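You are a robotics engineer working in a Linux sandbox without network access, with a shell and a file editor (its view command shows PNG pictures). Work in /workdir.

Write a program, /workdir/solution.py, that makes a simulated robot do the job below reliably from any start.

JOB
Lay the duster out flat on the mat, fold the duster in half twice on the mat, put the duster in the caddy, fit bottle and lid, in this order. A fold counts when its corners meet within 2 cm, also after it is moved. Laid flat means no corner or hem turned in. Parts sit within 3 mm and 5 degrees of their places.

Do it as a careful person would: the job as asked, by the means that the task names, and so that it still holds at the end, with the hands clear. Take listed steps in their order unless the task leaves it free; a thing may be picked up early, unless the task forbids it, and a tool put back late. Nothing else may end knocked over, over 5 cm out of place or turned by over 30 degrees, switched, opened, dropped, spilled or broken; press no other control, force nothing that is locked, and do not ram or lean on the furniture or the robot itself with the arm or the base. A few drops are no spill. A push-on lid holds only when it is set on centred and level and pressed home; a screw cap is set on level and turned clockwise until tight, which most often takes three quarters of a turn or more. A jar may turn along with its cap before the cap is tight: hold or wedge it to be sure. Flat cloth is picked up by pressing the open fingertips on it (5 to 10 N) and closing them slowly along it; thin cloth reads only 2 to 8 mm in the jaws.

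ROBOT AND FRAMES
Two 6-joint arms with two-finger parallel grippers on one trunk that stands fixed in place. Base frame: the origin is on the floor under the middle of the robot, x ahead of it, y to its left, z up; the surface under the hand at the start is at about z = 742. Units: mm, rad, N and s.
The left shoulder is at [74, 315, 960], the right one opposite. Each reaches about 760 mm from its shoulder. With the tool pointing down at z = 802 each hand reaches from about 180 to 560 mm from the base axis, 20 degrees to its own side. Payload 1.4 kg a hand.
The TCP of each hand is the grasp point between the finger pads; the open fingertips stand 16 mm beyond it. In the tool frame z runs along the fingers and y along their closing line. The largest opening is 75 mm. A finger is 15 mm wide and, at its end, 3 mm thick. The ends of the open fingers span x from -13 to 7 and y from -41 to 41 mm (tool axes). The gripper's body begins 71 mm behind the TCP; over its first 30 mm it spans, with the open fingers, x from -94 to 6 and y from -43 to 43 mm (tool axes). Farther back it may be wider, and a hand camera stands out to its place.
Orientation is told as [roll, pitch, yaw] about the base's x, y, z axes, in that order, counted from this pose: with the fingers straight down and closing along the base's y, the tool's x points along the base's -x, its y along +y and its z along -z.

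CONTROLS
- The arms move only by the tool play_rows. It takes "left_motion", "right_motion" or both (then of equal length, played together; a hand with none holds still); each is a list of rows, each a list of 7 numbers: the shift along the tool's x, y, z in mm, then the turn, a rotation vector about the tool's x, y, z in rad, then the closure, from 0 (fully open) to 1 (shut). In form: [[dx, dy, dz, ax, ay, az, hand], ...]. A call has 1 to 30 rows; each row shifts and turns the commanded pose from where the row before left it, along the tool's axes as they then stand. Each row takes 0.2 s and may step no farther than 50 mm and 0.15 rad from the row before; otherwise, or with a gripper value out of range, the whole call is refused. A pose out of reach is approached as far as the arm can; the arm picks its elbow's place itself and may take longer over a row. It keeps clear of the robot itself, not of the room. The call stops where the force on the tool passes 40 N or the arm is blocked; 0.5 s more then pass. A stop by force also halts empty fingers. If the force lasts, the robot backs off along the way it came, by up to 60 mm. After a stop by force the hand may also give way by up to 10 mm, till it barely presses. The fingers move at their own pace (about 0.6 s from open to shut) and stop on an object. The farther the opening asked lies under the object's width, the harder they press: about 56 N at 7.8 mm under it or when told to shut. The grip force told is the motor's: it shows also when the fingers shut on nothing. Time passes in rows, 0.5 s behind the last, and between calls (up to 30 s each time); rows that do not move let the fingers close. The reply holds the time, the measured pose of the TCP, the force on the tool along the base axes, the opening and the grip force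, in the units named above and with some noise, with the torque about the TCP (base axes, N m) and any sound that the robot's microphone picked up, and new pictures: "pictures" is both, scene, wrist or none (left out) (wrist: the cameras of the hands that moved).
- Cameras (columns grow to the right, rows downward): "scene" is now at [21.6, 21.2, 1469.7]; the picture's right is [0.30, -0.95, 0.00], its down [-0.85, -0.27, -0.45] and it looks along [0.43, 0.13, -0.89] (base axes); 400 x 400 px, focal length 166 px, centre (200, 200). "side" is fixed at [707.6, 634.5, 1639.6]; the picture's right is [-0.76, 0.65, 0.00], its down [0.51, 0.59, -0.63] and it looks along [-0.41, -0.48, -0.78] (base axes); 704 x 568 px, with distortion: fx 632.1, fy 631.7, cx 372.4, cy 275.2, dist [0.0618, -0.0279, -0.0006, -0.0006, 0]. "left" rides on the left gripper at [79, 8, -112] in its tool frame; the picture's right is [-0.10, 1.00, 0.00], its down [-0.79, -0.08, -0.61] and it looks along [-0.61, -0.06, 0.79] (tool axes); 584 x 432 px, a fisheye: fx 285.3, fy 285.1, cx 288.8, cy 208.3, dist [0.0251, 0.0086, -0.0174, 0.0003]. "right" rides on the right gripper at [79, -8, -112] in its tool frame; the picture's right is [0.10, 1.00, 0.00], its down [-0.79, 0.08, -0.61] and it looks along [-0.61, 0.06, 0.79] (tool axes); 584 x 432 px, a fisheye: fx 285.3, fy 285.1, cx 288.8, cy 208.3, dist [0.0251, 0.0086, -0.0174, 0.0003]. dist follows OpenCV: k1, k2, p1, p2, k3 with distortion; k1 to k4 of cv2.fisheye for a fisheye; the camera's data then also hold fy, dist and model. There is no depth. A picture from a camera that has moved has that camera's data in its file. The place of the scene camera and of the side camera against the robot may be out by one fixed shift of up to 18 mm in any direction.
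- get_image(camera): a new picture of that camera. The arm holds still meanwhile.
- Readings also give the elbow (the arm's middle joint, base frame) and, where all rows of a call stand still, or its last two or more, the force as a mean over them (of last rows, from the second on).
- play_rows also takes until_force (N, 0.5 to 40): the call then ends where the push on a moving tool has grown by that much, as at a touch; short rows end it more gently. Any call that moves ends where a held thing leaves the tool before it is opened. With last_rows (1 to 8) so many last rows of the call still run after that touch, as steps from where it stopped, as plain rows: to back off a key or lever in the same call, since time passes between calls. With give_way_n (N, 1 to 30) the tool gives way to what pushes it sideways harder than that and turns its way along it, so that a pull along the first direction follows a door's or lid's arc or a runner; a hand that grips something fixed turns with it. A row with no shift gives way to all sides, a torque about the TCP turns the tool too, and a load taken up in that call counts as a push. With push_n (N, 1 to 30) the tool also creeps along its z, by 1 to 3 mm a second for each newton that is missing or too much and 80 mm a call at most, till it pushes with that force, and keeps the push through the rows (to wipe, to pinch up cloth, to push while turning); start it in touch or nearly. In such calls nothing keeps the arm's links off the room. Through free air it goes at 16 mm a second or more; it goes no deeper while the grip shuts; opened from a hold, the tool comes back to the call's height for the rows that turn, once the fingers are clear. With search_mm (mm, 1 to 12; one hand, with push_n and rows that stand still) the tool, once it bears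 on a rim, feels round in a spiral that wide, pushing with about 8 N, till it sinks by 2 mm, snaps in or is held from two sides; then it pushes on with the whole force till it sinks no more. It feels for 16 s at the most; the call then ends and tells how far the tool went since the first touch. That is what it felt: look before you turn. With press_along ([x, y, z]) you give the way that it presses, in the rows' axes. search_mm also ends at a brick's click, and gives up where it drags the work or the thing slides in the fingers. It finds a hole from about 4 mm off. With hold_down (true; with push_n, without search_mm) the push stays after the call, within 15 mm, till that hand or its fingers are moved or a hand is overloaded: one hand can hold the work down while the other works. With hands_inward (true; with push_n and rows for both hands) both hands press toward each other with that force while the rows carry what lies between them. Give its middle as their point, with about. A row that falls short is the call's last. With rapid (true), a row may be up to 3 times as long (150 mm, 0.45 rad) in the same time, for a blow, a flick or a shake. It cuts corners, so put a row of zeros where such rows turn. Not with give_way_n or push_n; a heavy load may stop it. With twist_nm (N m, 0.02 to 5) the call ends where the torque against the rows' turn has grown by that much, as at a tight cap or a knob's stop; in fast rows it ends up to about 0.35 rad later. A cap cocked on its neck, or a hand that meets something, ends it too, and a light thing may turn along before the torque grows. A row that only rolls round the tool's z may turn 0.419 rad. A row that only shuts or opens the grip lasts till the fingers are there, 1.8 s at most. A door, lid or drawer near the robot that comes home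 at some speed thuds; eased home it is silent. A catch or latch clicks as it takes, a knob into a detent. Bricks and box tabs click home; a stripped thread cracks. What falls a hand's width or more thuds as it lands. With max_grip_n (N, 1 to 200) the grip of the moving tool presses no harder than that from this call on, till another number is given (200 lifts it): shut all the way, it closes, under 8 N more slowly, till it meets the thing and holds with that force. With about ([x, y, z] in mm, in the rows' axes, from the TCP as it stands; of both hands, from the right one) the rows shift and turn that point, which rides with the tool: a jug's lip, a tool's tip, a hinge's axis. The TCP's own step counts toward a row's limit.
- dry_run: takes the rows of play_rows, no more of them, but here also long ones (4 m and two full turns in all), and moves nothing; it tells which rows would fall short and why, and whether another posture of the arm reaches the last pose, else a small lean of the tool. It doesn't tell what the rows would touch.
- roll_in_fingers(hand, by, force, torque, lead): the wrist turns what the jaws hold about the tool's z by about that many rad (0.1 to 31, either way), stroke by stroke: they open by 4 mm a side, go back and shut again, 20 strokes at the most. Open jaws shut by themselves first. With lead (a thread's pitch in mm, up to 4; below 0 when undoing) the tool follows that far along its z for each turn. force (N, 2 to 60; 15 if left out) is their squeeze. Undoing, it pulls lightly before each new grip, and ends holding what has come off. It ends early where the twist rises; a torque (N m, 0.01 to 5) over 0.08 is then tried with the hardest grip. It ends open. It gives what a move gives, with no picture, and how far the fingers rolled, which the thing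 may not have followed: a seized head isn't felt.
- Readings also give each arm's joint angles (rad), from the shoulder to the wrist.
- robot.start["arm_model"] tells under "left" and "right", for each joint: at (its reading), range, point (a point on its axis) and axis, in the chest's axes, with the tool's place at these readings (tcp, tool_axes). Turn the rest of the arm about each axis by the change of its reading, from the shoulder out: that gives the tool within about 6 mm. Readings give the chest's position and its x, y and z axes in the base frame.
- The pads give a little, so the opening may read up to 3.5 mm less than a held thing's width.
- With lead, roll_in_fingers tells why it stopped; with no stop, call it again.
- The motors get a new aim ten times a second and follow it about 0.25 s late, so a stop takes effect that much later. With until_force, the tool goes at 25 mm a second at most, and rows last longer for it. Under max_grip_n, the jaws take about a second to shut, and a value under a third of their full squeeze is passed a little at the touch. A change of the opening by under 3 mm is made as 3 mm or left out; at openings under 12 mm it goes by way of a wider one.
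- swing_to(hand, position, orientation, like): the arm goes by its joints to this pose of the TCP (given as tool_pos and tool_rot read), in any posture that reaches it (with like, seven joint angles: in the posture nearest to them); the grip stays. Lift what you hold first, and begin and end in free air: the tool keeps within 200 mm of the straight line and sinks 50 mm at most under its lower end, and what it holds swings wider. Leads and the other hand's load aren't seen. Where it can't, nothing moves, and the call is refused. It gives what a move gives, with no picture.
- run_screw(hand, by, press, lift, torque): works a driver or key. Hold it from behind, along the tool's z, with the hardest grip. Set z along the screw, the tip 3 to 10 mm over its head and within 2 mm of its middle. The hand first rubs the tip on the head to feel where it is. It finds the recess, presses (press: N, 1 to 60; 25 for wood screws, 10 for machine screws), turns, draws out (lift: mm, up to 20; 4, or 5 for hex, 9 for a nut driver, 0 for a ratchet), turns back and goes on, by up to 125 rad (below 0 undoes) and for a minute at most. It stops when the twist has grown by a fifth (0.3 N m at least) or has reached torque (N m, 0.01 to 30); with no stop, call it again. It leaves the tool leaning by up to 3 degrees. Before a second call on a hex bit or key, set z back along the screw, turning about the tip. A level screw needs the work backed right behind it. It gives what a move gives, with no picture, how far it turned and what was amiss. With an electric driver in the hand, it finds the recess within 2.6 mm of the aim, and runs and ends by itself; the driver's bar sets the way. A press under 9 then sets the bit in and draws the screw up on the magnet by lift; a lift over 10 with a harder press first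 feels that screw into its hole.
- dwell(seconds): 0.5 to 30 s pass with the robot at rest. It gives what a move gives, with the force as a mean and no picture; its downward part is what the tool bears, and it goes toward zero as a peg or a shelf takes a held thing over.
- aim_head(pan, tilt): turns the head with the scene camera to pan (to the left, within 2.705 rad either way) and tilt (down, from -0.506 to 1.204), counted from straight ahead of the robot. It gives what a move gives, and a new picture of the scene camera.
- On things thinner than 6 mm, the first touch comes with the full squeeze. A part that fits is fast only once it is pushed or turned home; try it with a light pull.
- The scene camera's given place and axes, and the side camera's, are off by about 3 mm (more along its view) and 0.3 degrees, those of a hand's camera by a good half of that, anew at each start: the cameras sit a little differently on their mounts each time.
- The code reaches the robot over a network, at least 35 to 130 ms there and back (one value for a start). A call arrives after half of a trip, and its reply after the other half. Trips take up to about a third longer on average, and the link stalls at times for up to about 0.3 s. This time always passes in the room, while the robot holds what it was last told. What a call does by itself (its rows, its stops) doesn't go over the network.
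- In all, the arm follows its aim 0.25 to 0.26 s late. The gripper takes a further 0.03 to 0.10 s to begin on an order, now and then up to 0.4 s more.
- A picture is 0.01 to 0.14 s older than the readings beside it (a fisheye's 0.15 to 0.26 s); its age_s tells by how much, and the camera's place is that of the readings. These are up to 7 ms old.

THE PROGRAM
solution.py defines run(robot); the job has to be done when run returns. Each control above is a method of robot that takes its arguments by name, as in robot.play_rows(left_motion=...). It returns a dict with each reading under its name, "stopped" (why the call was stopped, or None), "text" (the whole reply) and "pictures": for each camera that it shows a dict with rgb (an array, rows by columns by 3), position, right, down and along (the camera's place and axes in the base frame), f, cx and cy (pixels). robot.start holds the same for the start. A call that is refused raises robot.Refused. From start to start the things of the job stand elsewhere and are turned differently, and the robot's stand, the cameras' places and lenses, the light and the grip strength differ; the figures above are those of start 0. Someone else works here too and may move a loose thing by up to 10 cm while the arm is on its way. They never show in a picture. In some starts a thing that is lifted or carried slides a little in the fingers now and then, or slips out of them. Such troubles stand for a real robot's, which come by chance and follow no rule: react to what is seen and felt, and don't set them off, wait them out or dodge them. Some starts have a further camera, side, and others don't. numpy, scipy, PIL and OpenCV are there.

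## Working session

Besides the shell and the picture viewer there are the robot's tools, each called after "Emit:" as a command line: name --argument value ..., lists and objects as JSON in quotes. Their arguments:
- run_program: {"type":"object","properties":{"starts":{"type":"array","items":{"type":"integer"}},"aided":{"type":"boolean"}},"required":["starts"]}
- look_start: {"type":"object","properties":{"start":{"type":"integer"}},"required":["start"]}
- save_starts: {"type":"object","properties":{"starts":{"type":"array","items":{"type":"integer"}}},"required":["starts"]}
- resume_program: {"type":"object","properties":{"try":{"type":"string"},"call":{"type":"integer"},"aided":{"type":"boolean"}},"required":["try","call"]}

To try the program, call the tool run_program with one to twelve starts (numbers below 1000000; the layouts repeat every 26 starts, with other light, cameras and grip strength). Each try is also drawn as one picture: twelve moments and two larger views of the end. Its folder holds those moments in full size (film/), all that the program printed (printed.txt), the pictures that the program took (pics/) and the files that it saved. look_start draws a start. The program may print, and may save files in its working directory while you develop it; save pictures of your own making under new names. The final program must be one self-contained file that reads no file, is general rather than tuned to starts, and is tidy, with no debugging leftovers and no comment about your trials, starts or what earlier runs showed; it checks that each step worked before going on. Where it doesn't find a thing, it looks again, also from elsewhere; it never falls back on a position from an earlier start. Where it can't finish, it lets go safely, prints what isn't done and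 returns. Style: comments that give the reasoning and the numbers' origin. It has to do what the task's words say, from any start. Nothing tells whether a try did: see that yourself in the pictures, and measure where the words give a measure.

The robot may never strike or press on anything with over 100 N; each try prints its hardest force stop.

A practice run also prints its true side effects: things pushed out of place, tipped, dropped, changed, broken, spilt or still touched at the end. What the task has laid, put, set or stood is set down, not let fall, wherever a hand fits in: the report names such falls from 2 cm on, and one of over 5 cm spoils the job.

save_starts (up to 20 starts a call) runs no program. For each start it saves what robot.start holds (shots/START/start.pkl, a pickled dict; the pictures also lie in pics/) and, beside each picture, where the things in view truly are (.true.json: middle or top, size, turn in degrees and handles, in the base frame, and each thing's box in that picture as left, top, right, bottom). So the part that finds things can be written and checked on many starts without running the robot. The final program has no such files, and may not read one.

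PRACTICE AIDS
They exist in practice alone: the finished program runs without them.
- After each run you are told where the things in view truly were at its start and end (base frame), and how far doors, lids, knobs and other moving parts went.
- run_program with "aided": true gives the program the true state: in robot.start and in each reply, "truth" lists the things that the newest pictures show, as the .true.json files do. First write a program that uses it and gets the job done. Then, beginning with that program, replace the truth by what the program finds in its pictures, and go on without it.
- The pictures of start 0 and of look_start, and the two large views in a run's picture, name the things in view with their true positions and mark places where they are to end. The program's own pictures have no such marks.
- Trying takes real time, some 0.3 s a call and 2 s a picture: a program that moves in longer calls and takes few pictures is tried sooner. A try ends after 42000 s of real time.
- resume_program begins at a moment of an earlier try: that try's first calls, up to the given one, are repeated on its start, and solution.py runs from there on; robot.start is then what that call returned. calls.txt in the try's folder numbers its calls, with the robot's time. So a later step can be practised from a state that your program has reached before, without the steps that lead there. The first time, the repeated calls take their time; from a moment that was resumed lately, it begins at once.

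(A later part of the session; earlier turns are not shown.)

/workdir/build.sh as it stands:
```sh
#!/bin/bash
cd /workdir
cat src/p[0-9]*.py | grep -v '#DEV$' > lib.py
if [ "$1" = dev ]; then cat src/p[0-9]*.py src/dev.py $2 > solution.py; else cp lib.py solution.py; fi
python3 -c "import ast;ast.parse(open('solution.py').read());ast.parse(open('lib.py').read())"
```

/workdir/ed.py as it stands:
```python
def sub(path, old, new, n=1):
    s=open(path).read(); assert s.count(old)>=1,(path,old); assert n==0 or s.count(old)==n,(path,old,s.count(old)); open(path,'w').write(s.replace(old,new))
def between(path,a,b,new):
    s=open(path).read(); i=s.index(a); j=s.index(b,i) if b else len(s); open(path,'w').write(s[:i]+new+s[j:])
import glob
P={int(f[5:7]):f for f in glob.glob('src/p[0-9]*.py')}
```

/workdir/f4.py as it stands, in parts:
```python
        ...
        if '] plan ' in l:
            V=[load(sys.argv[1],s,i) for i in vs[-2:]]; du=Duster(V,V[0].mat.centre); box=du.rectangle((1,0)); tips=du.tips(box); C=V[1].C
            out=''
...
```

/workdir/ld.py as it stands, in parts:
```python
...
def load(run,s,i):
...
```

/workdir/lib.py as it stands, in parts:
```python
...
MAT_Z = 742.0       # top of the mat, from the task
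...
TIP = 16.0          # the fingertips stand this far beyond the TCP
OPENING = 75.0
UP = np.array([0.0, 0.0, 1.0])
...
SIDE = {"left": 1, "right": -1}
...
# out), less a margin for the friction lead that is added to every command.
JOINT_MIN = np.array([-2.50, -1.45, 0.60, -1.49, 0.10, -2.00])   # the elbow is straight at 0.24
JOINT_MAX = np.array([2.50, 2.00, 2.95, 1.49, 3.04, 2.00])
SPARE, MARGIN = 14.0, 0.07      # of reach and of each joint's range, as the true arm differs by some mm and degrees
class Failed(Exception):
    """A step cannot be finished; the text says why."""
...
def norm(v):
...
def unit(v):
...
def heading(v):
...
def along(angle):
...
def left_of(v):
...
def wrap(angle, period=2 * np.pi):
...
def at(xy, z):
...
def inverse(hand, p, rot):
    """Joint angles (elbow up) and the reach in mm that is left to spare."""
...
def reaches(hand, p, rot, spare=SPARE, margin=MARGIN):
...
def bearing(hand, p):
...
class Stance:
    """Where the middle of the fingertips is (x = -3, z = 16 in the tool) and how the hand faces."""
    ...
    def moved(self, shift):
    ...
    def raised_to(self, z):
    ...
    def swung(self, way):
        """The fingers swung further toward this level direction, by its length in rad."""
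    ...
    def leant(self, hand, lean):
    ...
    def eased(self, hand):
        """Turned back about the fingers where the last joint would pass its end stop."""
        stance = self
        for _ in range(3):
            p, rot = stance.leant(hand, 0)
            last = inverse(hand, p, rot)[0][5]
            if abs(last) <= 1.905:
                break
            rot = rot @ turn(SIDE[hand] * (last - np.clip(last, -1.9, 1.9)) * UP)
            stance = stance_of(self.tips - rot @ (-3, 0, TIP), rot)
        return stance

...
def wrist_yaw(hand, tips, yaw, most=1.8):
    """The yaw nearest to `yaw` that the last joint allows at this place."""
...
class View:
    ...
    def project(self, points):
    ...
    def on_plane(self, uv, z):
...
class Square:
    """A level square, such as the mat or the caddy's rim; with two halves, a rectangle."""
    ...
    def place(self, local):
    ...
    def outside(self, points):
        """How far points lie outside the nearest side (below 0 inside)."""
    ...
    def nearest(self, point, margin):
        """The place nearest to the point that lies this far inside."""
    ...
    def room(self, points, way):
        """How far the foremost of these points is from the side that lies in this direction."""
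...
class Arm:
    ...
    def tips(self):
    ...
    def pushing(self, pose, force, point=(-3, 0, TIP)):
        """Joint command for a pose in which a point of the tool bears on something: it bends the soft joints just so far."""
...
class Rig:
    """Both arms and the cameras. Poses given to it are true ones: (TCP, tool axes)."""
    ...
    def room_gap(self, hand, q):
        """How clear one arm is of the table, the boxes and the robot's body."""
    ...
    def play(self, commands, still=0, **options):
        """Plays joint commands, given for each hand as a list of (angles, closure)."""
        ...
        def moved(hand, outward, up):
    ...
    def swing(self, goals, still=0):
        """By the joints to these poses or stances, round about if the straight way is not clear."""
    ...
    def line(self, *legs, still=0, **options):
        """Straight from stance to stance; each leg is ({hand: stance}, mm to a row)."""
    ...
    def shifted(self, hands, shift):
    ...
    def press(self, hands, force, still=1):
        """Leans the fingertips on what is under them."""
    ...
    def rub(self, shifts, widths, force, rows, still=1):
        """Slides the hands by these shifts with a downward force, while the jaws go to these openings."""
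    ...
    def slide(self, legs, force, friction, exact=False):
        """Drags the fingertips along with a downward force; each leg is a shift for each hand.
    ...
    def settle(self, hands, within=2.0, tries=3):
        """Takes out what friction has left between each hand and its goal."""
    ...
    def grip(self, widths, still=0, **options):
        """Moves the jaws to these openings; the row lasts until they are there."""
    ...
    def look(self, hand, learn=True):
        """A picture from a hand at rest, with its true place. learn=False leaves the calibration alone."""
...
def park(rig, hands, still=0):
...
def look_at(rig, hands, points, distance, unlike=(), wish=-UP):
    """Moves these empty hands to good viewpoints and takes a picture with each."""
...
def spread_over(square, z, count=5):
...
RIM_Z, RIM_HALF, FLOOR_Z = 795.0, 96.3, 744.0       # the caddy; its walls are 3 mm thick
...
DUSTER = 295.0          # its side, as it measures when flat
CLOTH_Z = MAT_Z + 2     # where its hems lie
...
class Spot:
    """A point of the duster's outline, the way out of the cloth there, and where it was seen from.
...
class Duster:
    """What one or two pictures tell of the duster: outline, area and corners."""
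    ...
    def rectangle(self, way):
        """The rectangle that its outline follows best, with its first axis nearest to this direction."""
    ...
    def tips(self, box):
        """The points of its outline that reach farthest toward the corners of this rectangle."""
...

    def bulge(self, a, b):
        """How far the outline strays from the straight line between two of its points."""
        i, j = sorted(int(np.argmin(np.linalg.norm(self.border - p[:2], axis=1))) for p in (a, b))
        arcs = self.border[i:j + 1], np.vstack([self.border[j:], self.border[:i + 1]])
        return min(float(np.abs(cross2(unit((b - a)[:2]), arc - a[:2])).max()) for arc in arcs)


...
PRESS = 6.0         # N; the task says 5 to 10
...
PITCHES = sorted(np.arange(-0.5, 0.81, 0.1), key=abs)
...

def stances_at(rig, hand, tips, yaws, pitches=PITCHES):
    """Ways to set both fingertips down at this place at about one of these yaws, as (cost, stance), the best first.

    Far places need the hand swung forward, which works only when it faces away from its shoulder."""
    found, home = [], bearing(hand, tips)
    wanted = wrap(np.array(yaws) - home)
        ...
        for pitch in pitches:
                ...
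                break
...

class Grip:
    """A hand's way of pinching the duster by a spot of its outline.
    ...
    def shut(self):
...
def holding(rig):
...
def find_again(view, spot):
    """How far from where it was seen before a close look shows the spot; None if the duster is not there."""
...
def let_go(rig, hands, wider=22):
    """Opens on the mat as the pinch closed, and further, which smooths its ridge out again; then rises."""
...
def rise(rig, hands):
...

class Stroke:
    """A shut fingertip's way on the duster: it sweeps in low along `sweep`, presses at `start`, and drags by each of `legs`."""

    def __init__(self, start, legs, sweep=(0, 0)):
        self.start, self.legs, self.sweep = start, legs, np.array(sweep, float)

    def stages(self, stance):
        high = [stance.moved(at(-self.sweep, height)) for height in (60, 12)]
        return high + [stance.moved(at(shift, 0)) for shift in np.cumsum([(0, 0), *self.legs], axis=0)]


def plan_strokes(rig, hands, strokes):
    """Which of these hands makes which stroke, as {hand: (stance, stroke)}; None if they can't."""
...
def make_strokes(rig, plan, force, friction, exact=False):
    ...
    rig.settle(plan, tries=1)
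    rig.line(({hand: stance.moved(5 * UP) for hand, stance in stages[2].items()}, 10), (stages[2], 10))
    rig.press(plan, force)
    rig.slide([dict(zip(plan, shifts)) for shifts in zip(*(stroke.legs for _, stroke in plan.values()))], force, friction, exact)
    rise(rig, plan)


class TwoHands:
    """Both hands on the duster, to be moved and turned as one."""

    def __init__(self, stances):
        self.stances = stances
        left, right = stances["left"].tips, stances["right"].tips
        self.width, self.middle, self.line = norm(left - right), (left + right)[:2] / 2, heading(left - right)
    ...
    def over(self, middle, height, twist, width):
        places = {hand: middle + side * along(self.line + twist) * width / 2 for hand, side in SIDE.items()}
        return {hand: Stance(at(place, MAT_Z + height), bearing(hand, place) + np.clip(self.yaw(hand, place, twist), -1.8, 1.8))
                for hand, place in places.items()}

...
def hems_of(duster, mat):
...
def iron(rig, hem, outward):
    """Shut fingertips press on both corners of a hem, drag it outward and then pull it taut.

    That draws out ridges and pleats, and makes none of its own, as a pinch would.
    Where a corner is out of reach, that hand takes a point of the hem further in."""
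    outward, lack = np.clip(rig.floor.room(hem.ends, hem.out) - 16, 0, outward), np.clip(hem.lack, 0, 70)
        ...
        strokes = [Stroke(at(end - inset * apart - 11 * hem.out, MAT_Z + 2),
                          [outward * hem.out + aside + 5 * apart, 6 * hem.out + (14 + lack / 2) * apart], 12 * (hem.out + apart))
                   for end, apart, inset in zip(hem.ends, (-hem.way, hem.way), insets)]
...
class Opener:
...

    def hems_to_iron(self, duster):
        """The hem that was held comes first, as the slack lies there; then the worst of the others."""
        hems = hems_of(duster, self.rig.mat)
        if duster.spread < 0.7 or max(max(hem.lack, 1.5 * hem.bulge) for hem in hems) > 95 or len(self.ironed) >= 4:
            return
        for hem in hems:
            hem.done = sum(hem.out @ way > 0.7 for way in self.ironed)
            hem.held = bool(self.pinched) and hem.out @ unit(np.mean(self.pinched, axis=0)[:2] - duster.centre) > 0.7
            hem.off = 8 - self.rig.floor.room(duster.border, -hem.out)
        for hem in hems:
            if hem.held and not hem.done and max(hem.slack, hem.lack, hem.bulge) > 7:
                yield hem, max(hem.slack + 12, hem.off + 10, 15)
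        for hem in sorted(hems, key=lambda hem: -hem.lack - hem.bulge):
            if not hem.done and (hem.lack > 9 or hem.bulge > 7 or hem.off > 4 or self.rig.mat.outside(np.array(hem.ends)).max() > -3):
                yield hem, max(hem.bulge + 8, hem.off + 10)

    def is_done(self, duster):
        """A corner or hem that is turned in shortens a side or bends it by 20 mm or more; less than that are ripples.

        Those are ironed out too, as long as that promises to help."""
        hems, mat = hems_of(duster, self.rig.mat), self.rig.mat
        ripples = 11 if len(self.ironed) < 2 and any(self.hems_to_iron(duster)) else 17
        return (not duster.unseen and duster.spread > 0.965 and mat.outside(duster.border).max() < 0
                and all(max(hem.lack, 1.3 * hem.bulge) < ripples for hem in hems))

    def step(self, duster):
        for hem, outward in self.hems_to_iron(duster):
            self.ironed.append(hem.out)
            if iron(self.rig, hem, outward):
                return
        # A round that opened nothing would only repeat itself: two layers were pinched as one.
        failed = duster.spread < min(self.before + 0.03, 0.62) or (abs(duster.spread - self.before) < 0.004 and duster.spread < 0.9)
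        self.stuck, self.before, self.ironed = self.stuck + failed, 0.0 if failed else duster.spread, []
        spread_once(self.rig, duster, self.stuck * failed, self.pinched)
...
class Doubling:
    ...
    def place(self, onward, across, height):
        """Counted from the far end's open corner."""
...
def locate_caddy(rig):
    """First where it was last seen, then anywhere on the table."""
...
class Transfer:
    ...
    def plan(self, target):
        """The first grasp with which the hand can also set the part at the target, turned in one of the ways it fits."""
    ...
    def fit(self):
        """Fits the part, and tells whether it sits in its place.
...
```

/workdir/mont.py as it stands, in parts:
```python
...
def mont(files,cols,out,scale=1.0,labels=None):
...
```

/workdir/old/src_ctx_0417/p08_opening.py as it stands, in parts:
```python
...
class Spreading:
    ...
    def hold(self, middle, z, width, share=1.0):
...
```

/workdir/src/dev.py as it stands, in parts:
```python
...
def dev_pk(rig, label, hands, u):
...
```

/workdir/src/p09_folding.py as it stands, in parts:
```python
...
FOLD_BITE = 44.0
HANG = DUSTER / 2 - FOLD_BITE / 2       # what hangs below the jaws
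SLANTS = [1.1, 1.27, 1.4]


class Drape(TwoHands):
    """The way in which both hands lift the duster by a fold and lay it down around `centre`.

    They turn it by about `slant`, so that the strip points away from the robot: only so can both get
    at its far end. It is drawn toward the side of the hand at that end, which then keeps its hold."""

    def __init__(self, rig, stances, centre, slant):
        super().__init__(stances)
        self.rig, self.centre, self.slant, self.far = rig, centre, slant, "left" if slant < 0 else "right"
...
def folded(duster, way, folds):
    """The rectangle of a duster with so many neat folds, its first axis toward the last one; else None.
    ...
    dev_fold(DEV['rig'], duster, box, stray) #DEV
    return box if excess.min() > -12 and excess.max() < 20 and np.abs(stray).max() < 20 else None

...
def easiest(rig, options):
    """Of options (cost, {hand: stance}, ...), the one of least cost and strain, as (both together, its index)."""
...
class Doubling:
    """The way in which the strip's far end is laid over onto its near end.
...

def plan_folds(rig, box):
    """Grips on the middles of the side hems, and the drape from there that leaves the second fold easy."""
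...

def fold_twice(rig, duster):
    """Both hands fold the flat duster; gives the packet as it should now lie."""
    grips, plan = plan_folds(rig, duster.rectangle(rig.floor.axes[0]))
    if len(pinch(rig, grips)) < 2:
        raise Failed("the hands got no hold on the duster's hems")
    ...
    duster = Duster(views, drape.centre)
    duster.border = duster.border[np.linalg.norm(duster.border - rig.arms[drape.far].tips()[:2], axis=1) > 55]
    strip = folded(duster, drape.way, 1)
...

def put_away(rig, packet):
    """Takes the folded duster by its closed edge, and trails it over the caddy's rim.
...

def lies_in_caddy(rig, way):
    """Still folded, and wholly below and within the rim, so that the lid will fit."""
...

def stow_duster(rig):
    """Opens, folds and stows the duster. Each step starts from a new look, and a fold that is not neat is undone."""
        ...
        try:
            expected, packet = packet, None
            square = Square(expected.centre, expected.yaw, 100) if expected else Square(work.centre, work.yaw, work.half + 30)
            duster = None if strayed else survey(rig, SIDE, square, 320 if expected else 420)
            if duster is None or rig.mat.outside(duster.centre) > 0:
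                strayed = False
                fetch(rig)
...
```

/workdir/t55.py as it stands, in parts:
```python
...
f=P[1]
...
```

```bash
cd /workdir; grep "LY \|FENCE\|backstop\|down\|half\|shut" runs/049_start70/dev.txt | grep -v "view " | cut -c1-220; grep -n "def locate_caddy" -A22 src/p10_parts_work.py src/p05_parts_sight.py | cut -d- -f3- | head -60; grep -B8 "no longer" runs/047_start63/dev.txt | cut -c1-200 | tail -9
```

```text
[1 317s] LY before c1 [0, 0, 1] rel [[-22, -14, 3], [-2, -11, 5], [-16, -5, 18]] max 26.70 open 0.27 top 760.00
[10 328s] LY nudged c1 [12, -2, 1] rel [[-24, -13, 3], [-2, -10, 5], [-9, -1, 12]] max 27.09 open 0.27 top 756.00
[18 343s] LY located c1 [12, -2, 1] rel [[-24, -13, 3], [-2, -10, 5], [-9, -1, 12]] max 27.09 open 0.27 top 756.00
[20 348s] backstop 0.10 [372.7   2.  754. ] 0.16 -0.29 -0.53
[29 360s] down [[-9.6, 3.7], [61.2, 15.3]] F [ 0.2  1.8 12. ] w 71.80
[31 362s] half [[27.9, 5.0], [68.0, 17.9]] F [3.6 0.7 3.6] w 42.10
[33 364s] shut [[62.5, 8.8], [67.0, 11.1]] F [-6.1 -7.3 10.7] w 5.00
[35 364s] LY in c1 [12, -1, 1] rel [[-22, -15, 3], [-1, -10, 5], [-9, -2, 12]] max 26.48 open 0.19 top 776.00
[40 368s] LY held c1 [17, -17, 1] rel [[-21, -16, 3], [0, -10, 5], [-9, -2, 13]] max 26.70 open 0.20 top 780.00 w 5.00
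[43 377s] LY entry c1 [-6, -278, 1] rel [[-27, -8, 4], [-4, -8, 5], [-7, 3, 6]] max 28.32 open 0.14 top 844.00
[45 380s] LY rim c1 [-9, -302, 33] rel [[-27, 0, 39], [-1, -3, 45], [-3, 7, 52]] max 28.18 open 0.17 top 838.00
[47 383s] LY inside c1 [-12, -353, 3] rel [[-30, -9, 4], [-2, -8, 5], [-8, -1, 13]] max 31.34 open 0.19 top 786.00 w 4.90
[51 386s] LY free c1 [-11, -352, 3] rel [[-30, -9, 4], [-2, -9, 5], [-9, -1, 13]] max 31.34 open 0.23 top 782.00 corner [-81.4  56.7]
[51 386s] FENCE [-60.6  38.5] [-70.8  70.8] [[-92.0, 62.0], [-62.0, 52.0], [-90.0, 53.0], [-83.0, 60.0]]
[58 396s] LY fence0.5 c1 [-7, -337, 3] rel [[-27, -8, 4], [0, -6, 5], [-6, 0, 13]] max 28.18 open 0.25 top 776.00 [[-96.0, 77.0], [-69.0, 68.0], [-96.0, 71.0], [-90.0, 77.0]]
[62 400s] LY fence1.0 c1 [-7, -324, 3] rel [[-26, -8, 3], [0, -1, 5], [-7, 3, 16]] max 27.20 open 0.24 top 773.00 [[-96.0, 90.0], [-70.0, 81.0], [-96.0, 89.0], [-89.0, 93.0]]
[65 401s] LY fenced c1 [-7, -324, 3] rel [[-26, -8, 5], [0, -3, 5], [-6, 4, 16]] max 27.28 open 0.24 top 773.00 [[-96.0, 90.0], [-70.0, 81.0], [-96.0, 87.0], [-90.0, 94.0]]
src/p10_parts_work.py:164:def locate_caddy(rig):
    """First where it was last seen, then anywhere on the table."""
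    known = rig.caddy
    places = [Square(known.centre, 0, 130)] * 2 if known else []
    note_caddy(rig, search(rig, "caddy", lambda view, place: find_caddy(view, place, known), places + table_places(rig, -1)))


def locate(rig, part):
    """The part's pose: first where it was last seen or let go of, then anywhere on the table."""
    last = rig.room.get(part.name)
    places = [Square(last[0].centre, 0, part.radius + more) for more in (50, 130)] if last else []
    side = 1 if last is None or last[0].centre[1] > 0 else -1
    p, rot = search(rig, part.name, lambda view, _: part.find(view, rig.mat), places + table_places(rig, side))
    if stands(p, rot):
        p[2] = MAT_Z if rig.mat.outside(p) < 0 else TABLE_Z
    rig.room.update(part.boxes(p, rot))
    return p, rot


def stands(p, rot):
    return p[2] < MAT_Z + 6 and rot[2, 2] > 0.99


[340 699s] flat? lack [208.4  76.9 248.5 100.8] bulge [ 9.2 15.5  3.5 32.1] out -42.33 yaw -0.03
[340 699s] pair 0.08 0.08
[343 707s] view 76 pinch left 278 [-0.2 -0.4 -0.1 -0.   0.  -0. ] [[380, -33, 747], [401, 15, 743], [447, 186, 750], [409, 13, 743]] 0.24
[347 712s] PINCH left Corner [449.5 181.9 753. ] q 0.39 angle 1.52 own 2 1.57 bite 42 draw -21.00 cost 0.30 yaw -65 pitch -0.00 shift [0.6 1.5 0. ] err [0.6 0.3 0.8] F [ 2.5 -2.6 10.4]
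[349 715s] lifted [2.3]
[355 736s] view 77 look_at right 283 [-0.  -0.6 -0.6 -0.1  0.1 -0. ] [[454, 56, 745], [481, 145, 763], [372, 295, 794], [500, 115, 746]] 0.23
[355 736s] second 0.21 [(0.03, 243), (0.12, 198), (0.09, 173), (0.25, 241), (0.12, 241)]
[357 742s] view 78 pinch right 200 [ 0.2 -0.9  0.1 -0.1 -0.1  0. ] [[454, 56, 745], [481, 146, 763], [372, 295, 794], [500, 115, 746]] 0.23
[357 742s] FAILED the duster is no longer where it was
```

```bash
cd /workdir; grep "CLOSE\|fenced" runs/049_start70/dev.txt | cut -c1-150; cat > t81.py <<'E'
from ld import *
import re
ids=[int(l.split()[-1]) for l in open('runs/049_start70/dev.txt') if 'CLOSE' in l]
ims=[]
for i in ids:
    v=load('049',70,i); c=v.project(v.C.mean(0))[0]; H=70;k=4
    im=cv2.resize(cv2.getRectSubPix(v.rgb[:,:,::-1].copy(),(2*H,2*H),tuple(map(float,c))),None,fx=k,fy=k,interpolation=cv2.INTER_CUBIC)
    for j,p in enumerate((v.project(v.C)-c+H)*k): cv2.circle(im,tuple(int(x) for x in p),2,(0,0,255),-1); cv2.putText(im,str(j),tuple(int(x)+3 for x in p),0,.4,(0,0,255),1)
    ims.append(im)
mont(ims,2,'v/a.png',1.0,[str(i) for i in ids])
E
python3 t81.py
```

```text
[12 331s] CLOSE packet 2
[14 336s] CLOSE packet 3
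[64 401s] view 21 fenced right 0 [0. 0. 0. 0. 0. 0.] [[346, -255, 745], [346, -258, 747], [352, -251, 758], [372, -263, 747]] 0.24
[65 401s] view 22 fenced_side   [[346, -255, 745], [346, -258, 747], [352, -251, 758], [372, -263, 747]] 0.24
[65 401s] LY fenced c1 [-7, -324, 3] rel [[-26, -8, 5], [0, -3, 5], [-6, 4, 16]] max 27.28 open 0.24 top 773.00 [[-96.0, 90.0], [-70.0, 81.0], [-96.0,
```

View /workdir/v/a.png

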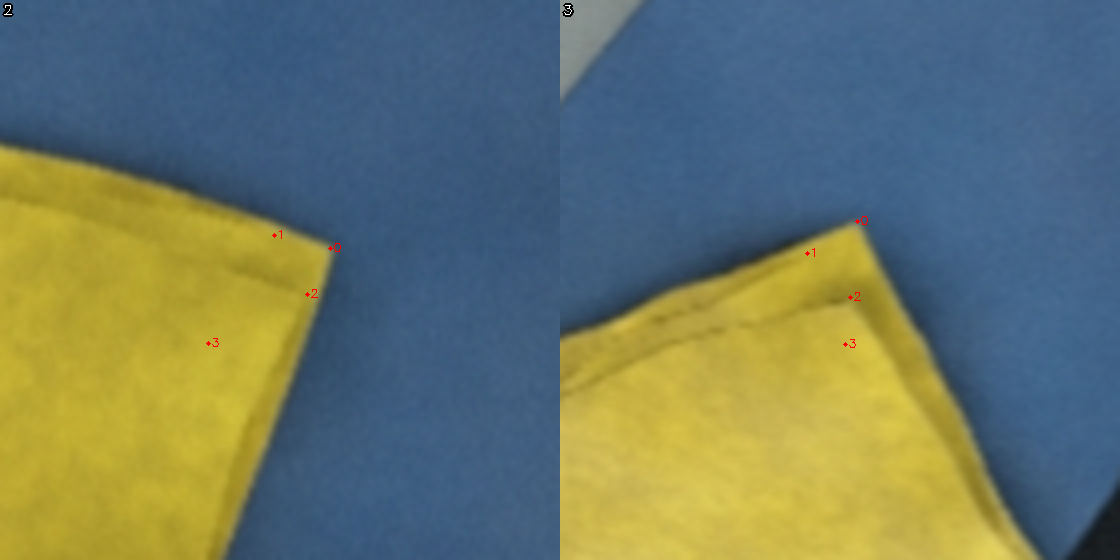

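```bash
cd /workdir; cp -r src old/src_049; grep -n "class Square" -A48 src/p02_camera.py | cut -d- -f2- | head -60
```

```text
128:class Square:
    """A level square, such as the mat or the caddy's rim; with two halves, a rectangle."""

    def __init__(self, centre, yaw, half):
        self.centre, self.yaw, self.half = np.array(centre[:2], float), float(yaw), np.array(half, float)
        self.axes = np.array([along(yaw), along(yaw + np.pi / 2)])

    def local(self, points):
        return (np.asarray(points)[..., :2] - self.centre) @ self.axes.T

    def place(self, local):
        return self.centre + np.asarray(local, float) @ self.axes

    def outside(self, points):
        """How far points lie outside the nearest side (below 0 inside)."""
        return (np.abs(self.local(points)) - self.half).max(-1)

    def distance(self, points):
        return np.linalg.norm(np.maximum(np.abs(self.local(points)) - self.half, 0), axis=-1)

    def nearest(self, point, margin):
        """The place nearest to the point that lies this far inside."""
        play = np.maximum(self.half - margin, 0)
        return self.place(np.clip(self.local(point), -play, play))

    def room(self, points, way):
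        """How far the foremost of these points is from the side that lies in this direction."""
        axis = np.argmax(np.abs(self.axes @ way))
        return float(self.half[axis] - (self.local(points)[:, axis] * np.sign(self.axes[axis] @ way)).max())

    def side_of(self, points):
        """0 to 3 for the side that each point lies at."""
        q = self.local(points)
        return np.where(np.abs(q[:, 0]) > np.abs(q[:, 1]), 2 * (q[:, 0] < 0), 1 + 2 * (q[:, 1] < 0))

    def corners(self):
        return self.place(self.half * np.array([[-1, -1], [1, -1], [1, 1], [-1, 1]]))


def mat_border(view):
    """Pixels where the blue mat meets the bare table, to a fraction of a pixel."""
    blue = cv2.morphologyEx(view.blue().astype(np.uint8), cv2.MORPH_OPEN, np.ones((3, 3)))
    parts = blobs(blue, 0.003 * blue.size)
    if not parts:
        return np.zeros((0, 2))
    uv, normal = outline(np.any(parts, axis=0), 2 if view.fisheye is not None else 1)
    beyond, within, red = uv + 4 * normal, uv - 4 * normal, view.smooth[..., 0]
    ok = view.inside(beyond) & (sample(view.grey().astype(np.float32), beyond) > 0.9)
    ok &= sample(red, beyond) > 1.35 * sample(red, within) + 5   # the table is lighter, the gripper darker
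```

```bash
cd /workdir; python3 - <<'E'
from ed import *
sub(P[1],"JOINT_MIN = np.array([-2.50, -1.45, 0.60, -1.49, 0.10, -2.00])","JOINT_MIN = np.array([-2.50, -1.45, 0.60, -1.49, 0.10, -2.025])")
sub(P[1],"JOINT_MAX = np.array([2.50, 2.00, 2.95, 1.49, 3.04, 2.00])","JOINT_MAX = np.array([2.50, 2.00, 2.95, 1.49, 3.04, 2.025])")
sub(P[1],"abs(last) <= 1.905","abs(last) <= 1.954")
sub(P[1],"np.clip(last, -1.9, 1.9)","np.clip(last, -1.95, 1.95)")
sub(P[6],'''    def bulge(self, a, b):''','''    def quad(self, box):
        """Where its sides meet near the corners of this rectangle; a tip that curls up doesn't count."""
        local, corners = box.local(self.border), []
        for signs in Square((0, 0), 0, 1).corners():
            inside, rows, offsets = box.half - local * signs, [], []
            for axis in (0, 1):
                edge = inside[(inside[:, 1 - axis] > 20) & (inside[:, 1 - axis] < 75) & (inside[:, axis] < 18)]
                slope, offset = np.polyfit(edge[:, 1 - axis], edge[:, axis], 1) if len(edge) > 20 else (0, 0)
                # Hems wave, so only half of the slope is trusted to go on.
                rows.append(np.roll((1, -slope / 2), axis))
                offsets.append(offset + slope / 2 * 47)
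            corners.append(box.place(signs * (box.half - np.linalg.solve(rows, offsets))))
        return np.array(corners)

    def bulge(self, a, b):''')
E
./build.sh; sed -i 's/tips=du.tips(box)/tips=du.quad(box)/' f4.py; python3 f4.py 047 | sed 's/k([^)]*)//g'
```

```text
62  | e(  1   0)  z  4/ 6 | e(  0   1)  z  2/ 1 | e(  0  -1)  z  3/ 1 | e(  3  -1)  z  0/ 1 lack [4, 5, 9, 0] sh -7/-9
63  | e(  1   2)  z  0/ 1 | e(  5  -6)  z 17/18 | e(  1  -5)  z  6/ 1 | e(  1  -2)  z  3/ 1 lack [5, 13, 11, 6] sh -2/7
64  | e(  0   4)  z  1/ 1 | e( -1   0)  z  1/ 1 | e(  1   3)  z 11/ 3 | e(  0  -1)  z  3/ 2 lack [5, 5, 3, 2] sh -1/-4
64  | e(  0   2)  z  1/ 1 | e( -3   1)  z  0/ 1 | e( -1   0)  z  1/ 1 | e(  1   0)  z  2/ 1 lack [4, 5, 6, 1] sh 2/-0
65  | e(  1   2)  z  1/ 1 | e( -1  -1)  z  5/ 1 | e(  0  -1)  z  1/ 1 | e(  1   0)  z  1/ 1 lack [7, 3, 5, 5] sh 1/2
65  | e(  1   3)  z  1/ 1 | e( -2   0)  z  2/ 1 | e( -1   3)  z  1/ 1 | e(  0   0)  z  1/ 1 lack [4, 11, 6, 3] sh 4/4
66  | e(  0   2)  z  0/ 1 | e( -1   0)  z 11/ 9 | e(  3  -3)  z  2/ 1 | e(  3   0)  z  2/ 1 lack [4, 6, 6, 6] sh -5/-7
67  | e( -7 -10)  z  5/ 1 | e( -1   1)  z  2/ 1 | e(  0   0)  z  1/ 1 | e(  2  -2)  z  3/ 2 lack [13, 3, 5, 12] sh -3/-16
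67  | e(  3   0)  z  0/ 1 | e(  3  -1)  z  8/10 | e(  2   1)  z -2/ 1 | e(  3  -2)  z  1/ 1 lack [4, 7, 8, 10] sh -7/-8
68  | e(  2   1)  z  3/ 5 | e(  8  -6)  z  2/10 | e(  0   0)  z  5/ 4 | e(  2   0)  z  0/ 1 lack [4, 3, 2, 6] sh 3/10
68  | e( -1   0)  z  4/ 1 | e(  0   1)  z  6/ 3 | e( 10  14)  z  4/11 | e( -2  -7)  z  7/12 lack [5, 16, 5, 10] sh 0/-16
69  | e(  1   2)  z  0/ 1 | e(  0   0)  z  6/ 5 | e(  6   5)  z 12/16 | e(  0   0)  z  1/ 1 lack [1, 4, 5, 1] sh -3/-8
69  | e( -1   0)  z  7/ 9 | e( -1  -2)  z  3/ 3 | e(  4   4)  z  2/17 | e(  1   1)  z  0/ 1 lack [4, 3, 7, 3] sh -2/-7
70  | e(  2   1)  z  0/ 1 | e(  4  -4)  z  2/14 | e( -2   0)  z  1/ 1 | e(  0   2)  z  0/ 1 lack [0, 4, 8, 5] sh 7/15
72  | e(  3   0)  z  1/ 1 | e(  0   0)  z  4/ 1 | e(  1   0)  z 10/13 | e( -3   0)  z  7/ 5 lack [4, 8, 8, 9] sh -5/-2
73  | e(  1   2)  z  2/ 3 | e(  7  -3)  z 10/12 | e( -1  -1)  z  0/ 1 | e(  0   1)  z  2/ 1 lack [3, 6, 9, 5] sh -5/6
73  | e(  0   2)  z  2/ 1 | e(  0   0)  z  0/ 1 | e(  0  -1)  z  8/ 3 | e( -2   3)  z 16/18 lack [5, 3, 7, 5] sh 4/9
```

```bash
cd /workdir; python3 - <<'E'
from ed import *
between(P[7],'def stances_at(','class Grip:','''def stance_at(rig, hand, tips, yaw, pitches=PITCHES):
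    """The most upright way to set both fingertips down at this place and yaw, or None.

    Far places need the hand swung forward, which works only when it faces away from its shoulder."""
    for pitch in pitches:
        # A swung hand stands on one edge of its fingers, which should be the one at this place.
        stance = Stance(tips + at(5 * np.clip(pitch / 0.15, -1, 1) * along(yaw), 6 * abs(np.sin(pitch))), yaw, pitch)
        pose = stance.leant(hand, 0)
        if (reaches(hand, *pose, spare=20) and reaches(hand, *stance.moved(25 * UP).leant(hand, 0))
                and rig.room_gap(hand, inverse(hand, *pose)[0]) > 0):
            return stance
    return None


def stances_at(rig, hand, tips, yaws, pitches=PITCHES):
    """Ways to set both fingertips down at this place at about one of these yaws, as (cost, stance), the best first."""
    found, home = [], bearing(hand, tips)
    wanted = wrap(np.array(yaws) - home)
    for yaw in {*np.clip(wanted[:, None] + (0, 0.2, -0.2, 0.45, -0.45, 0.8, -0.8), -1.8, 1.8).ravel()}:
        stance = stance_at(rig, hand, tips, home + yaw, pitches)
        if stance:
            found.append((2.5 * np.abs(yaw - wanted).min() + 0.8 * abs(stance.pitch), stance))
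    return sorted(found, key=lambda f: f[0])


''')
sub(P[7],'''    """Both hands on the duster, to be moved and turned as one."""

''','''    """Both hands on the duster, to be moved and turned as one."""

    MOST = 1.8      # a hand's yaw from its bearing

''')
sub(P[7],'''        return {hand: Stance(at(place, MAT_Z + height), bearing(hand, place) + np.clip(self.yaw(hand, place, twist), -1.8, 1.8))
                for hand, place in places.items()}''','''        return {hand: Stance(at(place, MAT_Z + height), bearing(hand, place) + np.clip(self.yaw(hand, place, twist), -self.MOST, self.MOST))
                for hand, place in places.items()}''')
# strokes: dabs
between(P[7],'class Stroke:','def plan_strokes','''class Stroke:
    """A shut fingertip's way on the duster: it presses at `start`, drags by each of `legs`, and hops on by each of `dabs`."""

    def __init__(self, start, legs, dabs=()):
        self.start, self.legs, self.dabs = start, legs, dabs

    def stages(self, stance):
        high = [stance.moved(height * UP) for height in (60, 12)]
        return high + [stance.moved(at(shift, 0)) for shift in np.cumsum([(0, 0), *self.legs, *self.dabs], axis=0)]


''')
sub(P[7],'''    rig.line(({hand: stance.moved(5 * UP) for hand, stance in stages[2].items()}, 10), (stages[2], 10))
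''','''    rig.line((stages[2], 10))
''')
sub(P[7],'''    rig.slide([dict(zip(plan, shifts)) for shifts in zip(*(stroke.legs for _, stroke in plan.values()))], force, friction, exact)
    rise(rig, plan)''','''    rig.slide([dict(zip(plan, shifts)) for shifts in zip(*(stroke.legs for _, stroke in plan.values()))], force, friction, exact)
    for shifts in zip(*(stroke.dabs for _, stroke in plan.values())):
        ends = {hand: rig.arms[hand].stance.moved(at(shift, 0)) for hand, shift in zip(plan, shifts)}
        rig.line((rig.shifted(plan, 8 * UP), 5), ({hand: end.moved(7 * UP) for hand, end in ends.items()}, 7), (ends, 8))
        rig.press(plan, force, still=0)
    rise(rig, plan)''')
sub(P[8],'''    That draws out ridges and pleats, and makes none of its own, as a pinch would.
    Where''','''    That draws out ridges and pleats, and makes none of its own, as a pinch would. They then dab
    their way out over the corners, which flattens a tip that curls up.
    Where''')
sub(P[8],"6 * hem.out + (14 + lack / 2) * apart], 12 * (hem.out + apart))","6 * hem.out + (14 + lack / 2) * apart], [7.5 * (hem.out + apart)] * 2)")
between(P[8],'    def hems_to_iron(','    def step(','''    def hems_to_iron(self, duster):
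        """The hem that was held comes first, as the slack lies there; then the worst of the others.

        Each corner is ironed once at least. A hem is ironed twice only where little is left to do."""
        hems = hems_of(duster, self.rig.mat)
        if duster.spread < 0.7 or max(max(hem.lack, 1.5 * hem.bulge) for hem in hems) > 95 or len(self.ironed) >= 4 + 2 * (duster.spread > 0.93):
            return
        for hem in hems:
            hem.done = sum(hem.out @ way > 0.7 for way in self.ironed)
            hem.held = bool(self.pinched) and hem.out @ unit(np.mean(self.pinched, axis=0)[:2] - duster.centre) > 0.7
            hem.off = 8 - self.rig.floor.room(duster.border, -hem.out)
        for hem in hems:
            if hem.held and not hem.done:
                yield hem, max(hem.slack + 12, hem.off + 10, 15)
        for index, hem in sorted(enumerate(hems), key=lambda pair: 15 * pair[1].done - pair[1].lack - pair[1].bulge):
            flawed = hem.lack > 9 or hem.bulge > 7 or hem.off > 4 or self.rig.mat.outside(np.array(hem.ends)).max() > -3
            untouched = not (hems[index - 1].done or hems[index - 3].done) or hems[index - 2].done and not (hems[index - 1].done and hems[index - 3].done)
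            if (flawed or untouched) and not hem.done or flawed and hem.done == 1 and duster.spread > 0.93:
                yield hem, max(hem.bulge + 8, hem.off + 10)

    def is_done(self, duster):
        """A corner or hem that is turned in shortens a side or bends it by 20 mm or more; less than that are ripples.

        Those are ironed out too, as long as that promises to help."""
        hems, mat = hems_of(duster, self.rig.mat), self.rig.mat
        say('flat?', 'lack', np.array([h.lack for h in hems]), 'bulge', np.array([h.bulge for h in hems]), 'out', float(mat.outside(duster.border).max()), 'yaw', heading(hems[0].way)) #DEV
        return (not duster.unseen and duster.spread > 0.965 and mat.outside(duster.border).max() < 0
                and all(max(hem.lack, 1.3 * hem.bulge) < 15 for hem in hems) and not any(self.hems_to_iron(duster)))

''')
sub(P[8],'''            if iron(self.rig, hem, outward):
                return
''','''            if iron(self.rig, hem, outward):
                return
        if self.is_done(duster):    # what was left to iron is out of reach
            return
''')

# folds
sub(P[9],'''    at its far end. It is drawn toward the side of the hand at that end, which then keeps its hold."""
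''','''    at its far end. It is drawn toward the side of the hand at that end, which then keeps its hold."""

    MOST = 2.4      # left to the last joint's end stop
''')
between(P[9],'def plan_folds(','def fold_twice(','''def fold_grips(rig, duster):
    """Grips on the middles of the side hems. Both hands face right, so that they can turn on with the duster.

    Jaws that are turned against a hem shift the two halves along the fold as they shut. That makes
    up for any shear that the duster has, and gives the upper half its LEAD."""
    near_right, far_right, far_left, near_left = duster.quad(duster.rectangle(rig.floor.axes[0]))
    middles = {"left": (near_left + far_left) / 2, "right": (near_right + far_right) / 2}
    fold, choices = unit(middles["left"] - middles["right"]), []
    shear = (far_left - near_left + far_right - near_right) @ fold / 2
    for hand, side in SIDE.items():
        spot, grips = Spot(middles[hand], side * fold), {}
        for skew in np.arange(-0.5, 0.51, 0.05):
            stance = stance_at(rig, hand, at(middles[hand] - (15 + 12 * abs(skew)) * spot.out, MAT_Z), heading(-fold) + skew)
            if stance:
                grips[np.sin(skew) * FOLD_BITE] = Grip(spot, stance, FOLD_BITE, np.zeros(2), (stance.pitch / 0.25)**2)
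        choices.append(grips.items())
    # What the two hands differ by stays as slack in the lower half.
    pairs = [(((shear - (a + b) / 2 - LEAD) / 4)**2 + ((a - b) / 18)**2 + left.cost + right.cost, a, b, left, right)
             for (a, left), (b, right) in product(*choices)]
    if not pairs:
        raise Failed("the duster's hems are out of reach")
    best = min(pairs, key=lambda pair: pair[0])
    say('SKEW shear', float(shear), 'shifts', float(best[1]), float(best[2]), 'lead', float(shear - (best[1] + best[2]) / 2), 'pitch', best[3].stance.pitch, best[4].stance.pitch) #DEV
    return dict(zip(SIDE, best[3:]))


def plan_drape(rig, grips):
    """The drape from these grips that leaves the second fold easy."""
    drapes, best = [], (np.inf, None)
    for slant in rig.floor.yaw + np.array(SLANTS):
        extent = DUSTER / 2 * np.abs(left_of(along(slant))) + DUSTER / 4 * np.abs(along(slant))
        for centre in {tuple(rig.floor.nearest(wish, extent - 5).round()) for wish in product((415, 430, 445), (-110, -50, 0, 50, 110))}:
            drape = Drape(rig, {hand: grip.stance for hand, grip in grips.items()}, np.array(centre), slant)
            drapes.append((drape.cost(), drape))
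    for cost, drape in sorted(drapes, key=lambda pair: pair[0]):
        if cost + 2 < best[0]:    # no second fold comes cheaper than that
            best = min(best, (cost + Doubling(rig, drape.strip).cost, drape), key=lambda pair: pair[0])
    if best[1] is None:
        raise Failed("there is no room to fold the duster")
    say('plan', float(best[0]), [(h, g.stance.tips, round(g.stance.yaw, 2), round(g.stance.pitch, 1)) for h, g in grips.items()]) #DEV
    return best[1]


''')
sub(P[9],"    grips, plan = plan_folds(rig, duster.rectangle(rig.floor.axes[0]))\n","    grips = fold_grips(rig, duster)\n    plan = plan_drape(rig, grips)\n")
sub(P[9],"SLANTS = [1.1, 1.27, 1.4]\n",'''SLANTS = [1.1, 1.27, 1.4]
# The strip's upper half is the inner one in the second fold, and comes out of that 15 mm ahead of the
# outer. If it starts short by half of that, neither end is out by more.
LEAD = 7.0
''')
sub(P[9],"rig.arms[drape.far].tips()[:2], axis=1) > 55]","rig.arms[drape.far].tips()[:2], axis=1) > 70]")
sub(P[9],"excess.max() < 20 and np.abs(stray).max() < 20 else None","excess.max() < 20 and -30 < stray.min() and stray.max() < 16 else None")

between(P[9],'def put_away(','def lies_in_caddy(','''def gather_edge(rig, packet):
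    """The right hand takes the folded duster by its closed edge, while a left fingertip holds it down.

    One finger stands on the top layer, and the other is drawn to it along the mat, so that every layer rises between them."""
    arm, out, bite, force = rig.arms["right"], -packet.axes[1], 72, 5
    edge = packet.place((0, -packet.half[1]))

    def stance(width):
        roll = np.arcsin(12 / max(width, 28))     # the four layers are 12 mm thick
        return Stance(at(edge - (bite - 9) * out, MAT_Z) + width / 2 * at(np.cos(roll) * out, np.sin(roll)), packet.yaw, 0, roll)

    stops = {Stance(at(edge - 100 * out, MAT_Z + 12), packet.yaw + off).swung(lean * out): abs(lean - 0.6) + 0.2 * abs(off)
             for lean, off in product((0.45, 0.6, 0.75, 0.9), (0, 0.5, -0.5, 1))}
    cost, index = easiest(rig, [(cost, *({"left": stop, "right": stance(width)} for width in (bite, 8))) for stop, cost in stops.items()])
    stop, spot = [*stops][index], Spot(edge, out, raised=True)
    say('backstop', float(cost), stop.tips, stop.yaw, stop.pitch, stop.roll) #DEV
    rig.arms["left"].closure, arm.closure, arm.grip = 1.0, 1 - bite / OPENING, Grip(spot, stance(bite), bite, np.zeros(2), 0)
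    rig.swing({"left": stop.moved(60 * UP), "right": stance(bite).moved(at(10 * out, 70))}, still=3)
    if find_again(rig.look("right"), spot) is None:
        raise Failed("the duster is no longer where it was")
    rig.line(({"left": stop.moved(14 * UP), "right": stance(bite).moved(12 * UP)}, 20), still=1)
    rig.settle(SIDE, tries=2)
    rig.line(({"left": stop, "right": stance(bite)}, 7))
    rig.press(["left"], PRESS, still=0)
    commands = []
    for row, width in enumerate((bite, bite, bite, 65, 57, 50, 42, 33, 25, 16, 0, 0)):
        arm.stance, friction = stance(max(width, 8)), 0.7 * (width < bite)
        angles = arm.pushing(arm.stance.pose("right"), force * at(-friction * out, -1), (-3, -max(width, 8) / 2, TIP))
        commands.append((angles + (0, 0, 0, 0, 0, 0.002 * (row % 2)), 1 - width / OPENING))    # see Rig.rub
    rig.play({"right": commands}, still=2)
    dev_pk(rig, 'shut', ['right'], out) #DEV
    rise(rig, ["left"])
    if "right" not in holding(rig) or arm.width < 3:    # that would be the top layer alone
        let_go(rig, ["right"], 0)
        raise Failed("the hand got no hold on the folded duster")
    rig.line((rig.shifted(["right"], at(20 * out, 16)), 8))
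    park(rig, ["left"])


def put_away(rig, packet):
    """Takes the folded duster by its closed edge, and trails it over the caddy's rim.

    Held there, its layers can neither slide nor swing on each other. Hanging free
    it would droop and lose its shape, so its tail stays down all the way."""
    hand, caddy, out, way = "right", rig.caddy, -packet.axes[1], -rig.caddy.axes[1]
    dev_pk(rig, 'before', [], out) #DEV
    gather_edge(rig, packet)
    dev_pk(rig, 'held', [hand], out) #DEV
    # Its corners lag behind the turn, toward the robot.
    stance, middle = rig.arms[hand].stance, caddy.place((8, 0))
    start, entry, share = stance.tips[:2], middle - (RIM_HALF + 10) * way, np.linspace(0, 1, 13)[1:, None]
    pull = 0.25 * norm(entry - start)
    curve = (1 - share)**2 * (start + share * (2 * start + 3 * pull * out)) + share**2 * ((3 - 2 * share) * entry - 3 * (1 - share) * pull * way)
    tail, legs = start - 70 * out, []
    for place in [*curve, *np.linspace(entry, middle + 27 * way, 10)[1:]]:
        ahead = unit(place - tail)
        tail, past = place - 70 * ahead, (place - middle) @ way + RIM_HALF
        z = np.interp(past, (-130, -30, 35, 80, 107, 123), (765, 818, 818, 798, 772, 757))
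        legs.append(({hand: Stance(at(place, z), wrist_yaw(hand, place, stance.yaw + wrap(heading(ahead) - heading(out))))}, 12))
    rig.line(*legs[:12], still=1); dev_pk(rig, 'entry', [], way); legs = legs[12:] #DEV
    rig.line(*legs, still=1)
    dev_pk(rig, 'inside', [hand], way) #DEV
    if hand not in holding(rig):
        raise Failed("the duster slipped out of the jaws")
    if DEV['V'].get('smooth'): rig.rub({hand: at(28 * way, -2)}, {hand: 64}, 2.5, 7); rise(rig, [hand]); return way #DEV
    rig.rub({hand: at(6 * way, 2)}, {hand: 24}, 0, 3)
    rig.line((rig.shifted([hand], at(6 * way, 14)), 8), (rig.shifted([hand], 110 * UP), 30))
    rig.arms[hand].grip = None
    return way


def smooth_in_caddy(rig, duster):
    """A fingertip draws the loose corners a little toward the caddy's corner, which spreads the ridge that the jaws have left."""
    arm, caddy = rig.arms["right"], rig.caddy
    way = unit(caddy.axes[1] - caddy.axes[0])
    corner = duster.border[np.argmax(duster.border @ way)]
    start, shift = caddy.nearest(corner - 30 * way, 26), caddy.nearest(corner + 30 * caddy.axes[1], 14) - corner
    stance = Stance(at(start, FLOOR_Z + 11), wrist_yaw("right", start, heading(-way))).swung(0.15 * way)
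    say('SMOOTH', caddy.local(corner), caddy.local(corner + shift)) #DEV
    rig.swing({"right": stance.raised_to(RIM_Z + 50)})
    rig.line(({"right": stance.moved(14 * UP)}, 20), still=1)
    rig.settle(["right"], tries=1)
    rig.line(({"right": stance}, 10))
    rig.press(["right"], 5)
    rig.slide([{"right": shift}], 5, 0.3, exact=True)
    rise(rig, ["right"])


''')
between(P[9],'def lies_in_caddy(','def stow_duster(','''def look_into_caddy(rig):
    view = look_at(rig, ["right"], spread_over(rig.caddy, 770), 330)[0]
    return view, Duster([view], rig.caddy.centre, 200)


def lies_in_caddy(rig, way):
    """Still folded, and wholly below and within the rim, so that the lid will fit."""
    view, duster = look_into_caddy(rig)
    dev_pk(rig, 'free', [], way) #DEV
    smooth_in_caddy(rig, duster)
    view, duster = look_into_caddy(rig)
    at_rim = view.on_plane(view.project(np.c_[duster.border, np.full(len(duster.border), CLOTH_Z)]), RIM_Z)
    say('in caddy', float(rig.caddy.outside(at_rim).max())) #DEV
    dev_pk(rig, 'after', [], way) #DEV
    return folded(duster, way, 2) is not None and rig.caddy.outside(at_rim).max() < 2


''')
sub(P[9],'''            expected, packet = packet, None
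''','''            expected, packet = packet, None
            if expected:
                park(rig, ["left"])
                locate_caddy(rig)
''')
E
grep -n "nudge\|sweep" src/*.py; sed -n '/^def stow_duster/,$p' src/p09_folding.py
```

```text
src/p10_parts_work.py:195:    # The lid may lie partly on the mat, and the duster could sweep the bottle over.
def stow_duster(rig):
    """Opens, folds and stows the duster. Each step starts from a new look, and a fold that is not neat is undone."""
    opener, work = Opener(rig), work_square(rig)
    packet, strayed = None, False
    packet = DEV.pop('resume', None) #DEV
    for _ in range(70):
        try:
            expected, packet = packet, None
            if expected:
                park(rig, ["left"])
                locate_caddy(rig)
            square = Square(expected.centre, expected.yaw, 100) if expected else Square(work.centre, work.yaw, work.half + 30)
            duster = None if strayed else survey(rig, SIDE, square, 320 if expected else 420)
            if duster is None or rig.mat.outside(duster.centre) > 0:
                strayed = False
                fetch(rig)
                continue
            packet = expected and folded(duster, expected.axes[0], 2)
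            if not packet: dev_round(rig, duster) #DEV
            if expected and not packet and DEV.get('once'): raise TimeUp() #DEV
            if packet or opener.is_done(duster): save_state(rig, '%d_%d' % (2 * bool(packet), DEV['calls'])) #DEV
            if packet:
                way = put_away(rig, packet)
                if lies_in_caddy(rig, way):
                    return
                if DEV.get('once'): raise TimeUp() #DEV
                packet, strayed = None, True
            elif opener.is_done(duster):
                opener = Opener(rig)
                packet = fold_twice(rig, duster)
            else:
                opener.step(duster)
        except Failed as failure:
            print("while handling the duster:", failure)
            say('FAILED', failure) #DEV
            if DEV.get('once'): raise TimeUp() #DEV
            retreat(rig)
    raise Failed("the duster is not folded and in the caddy")
```

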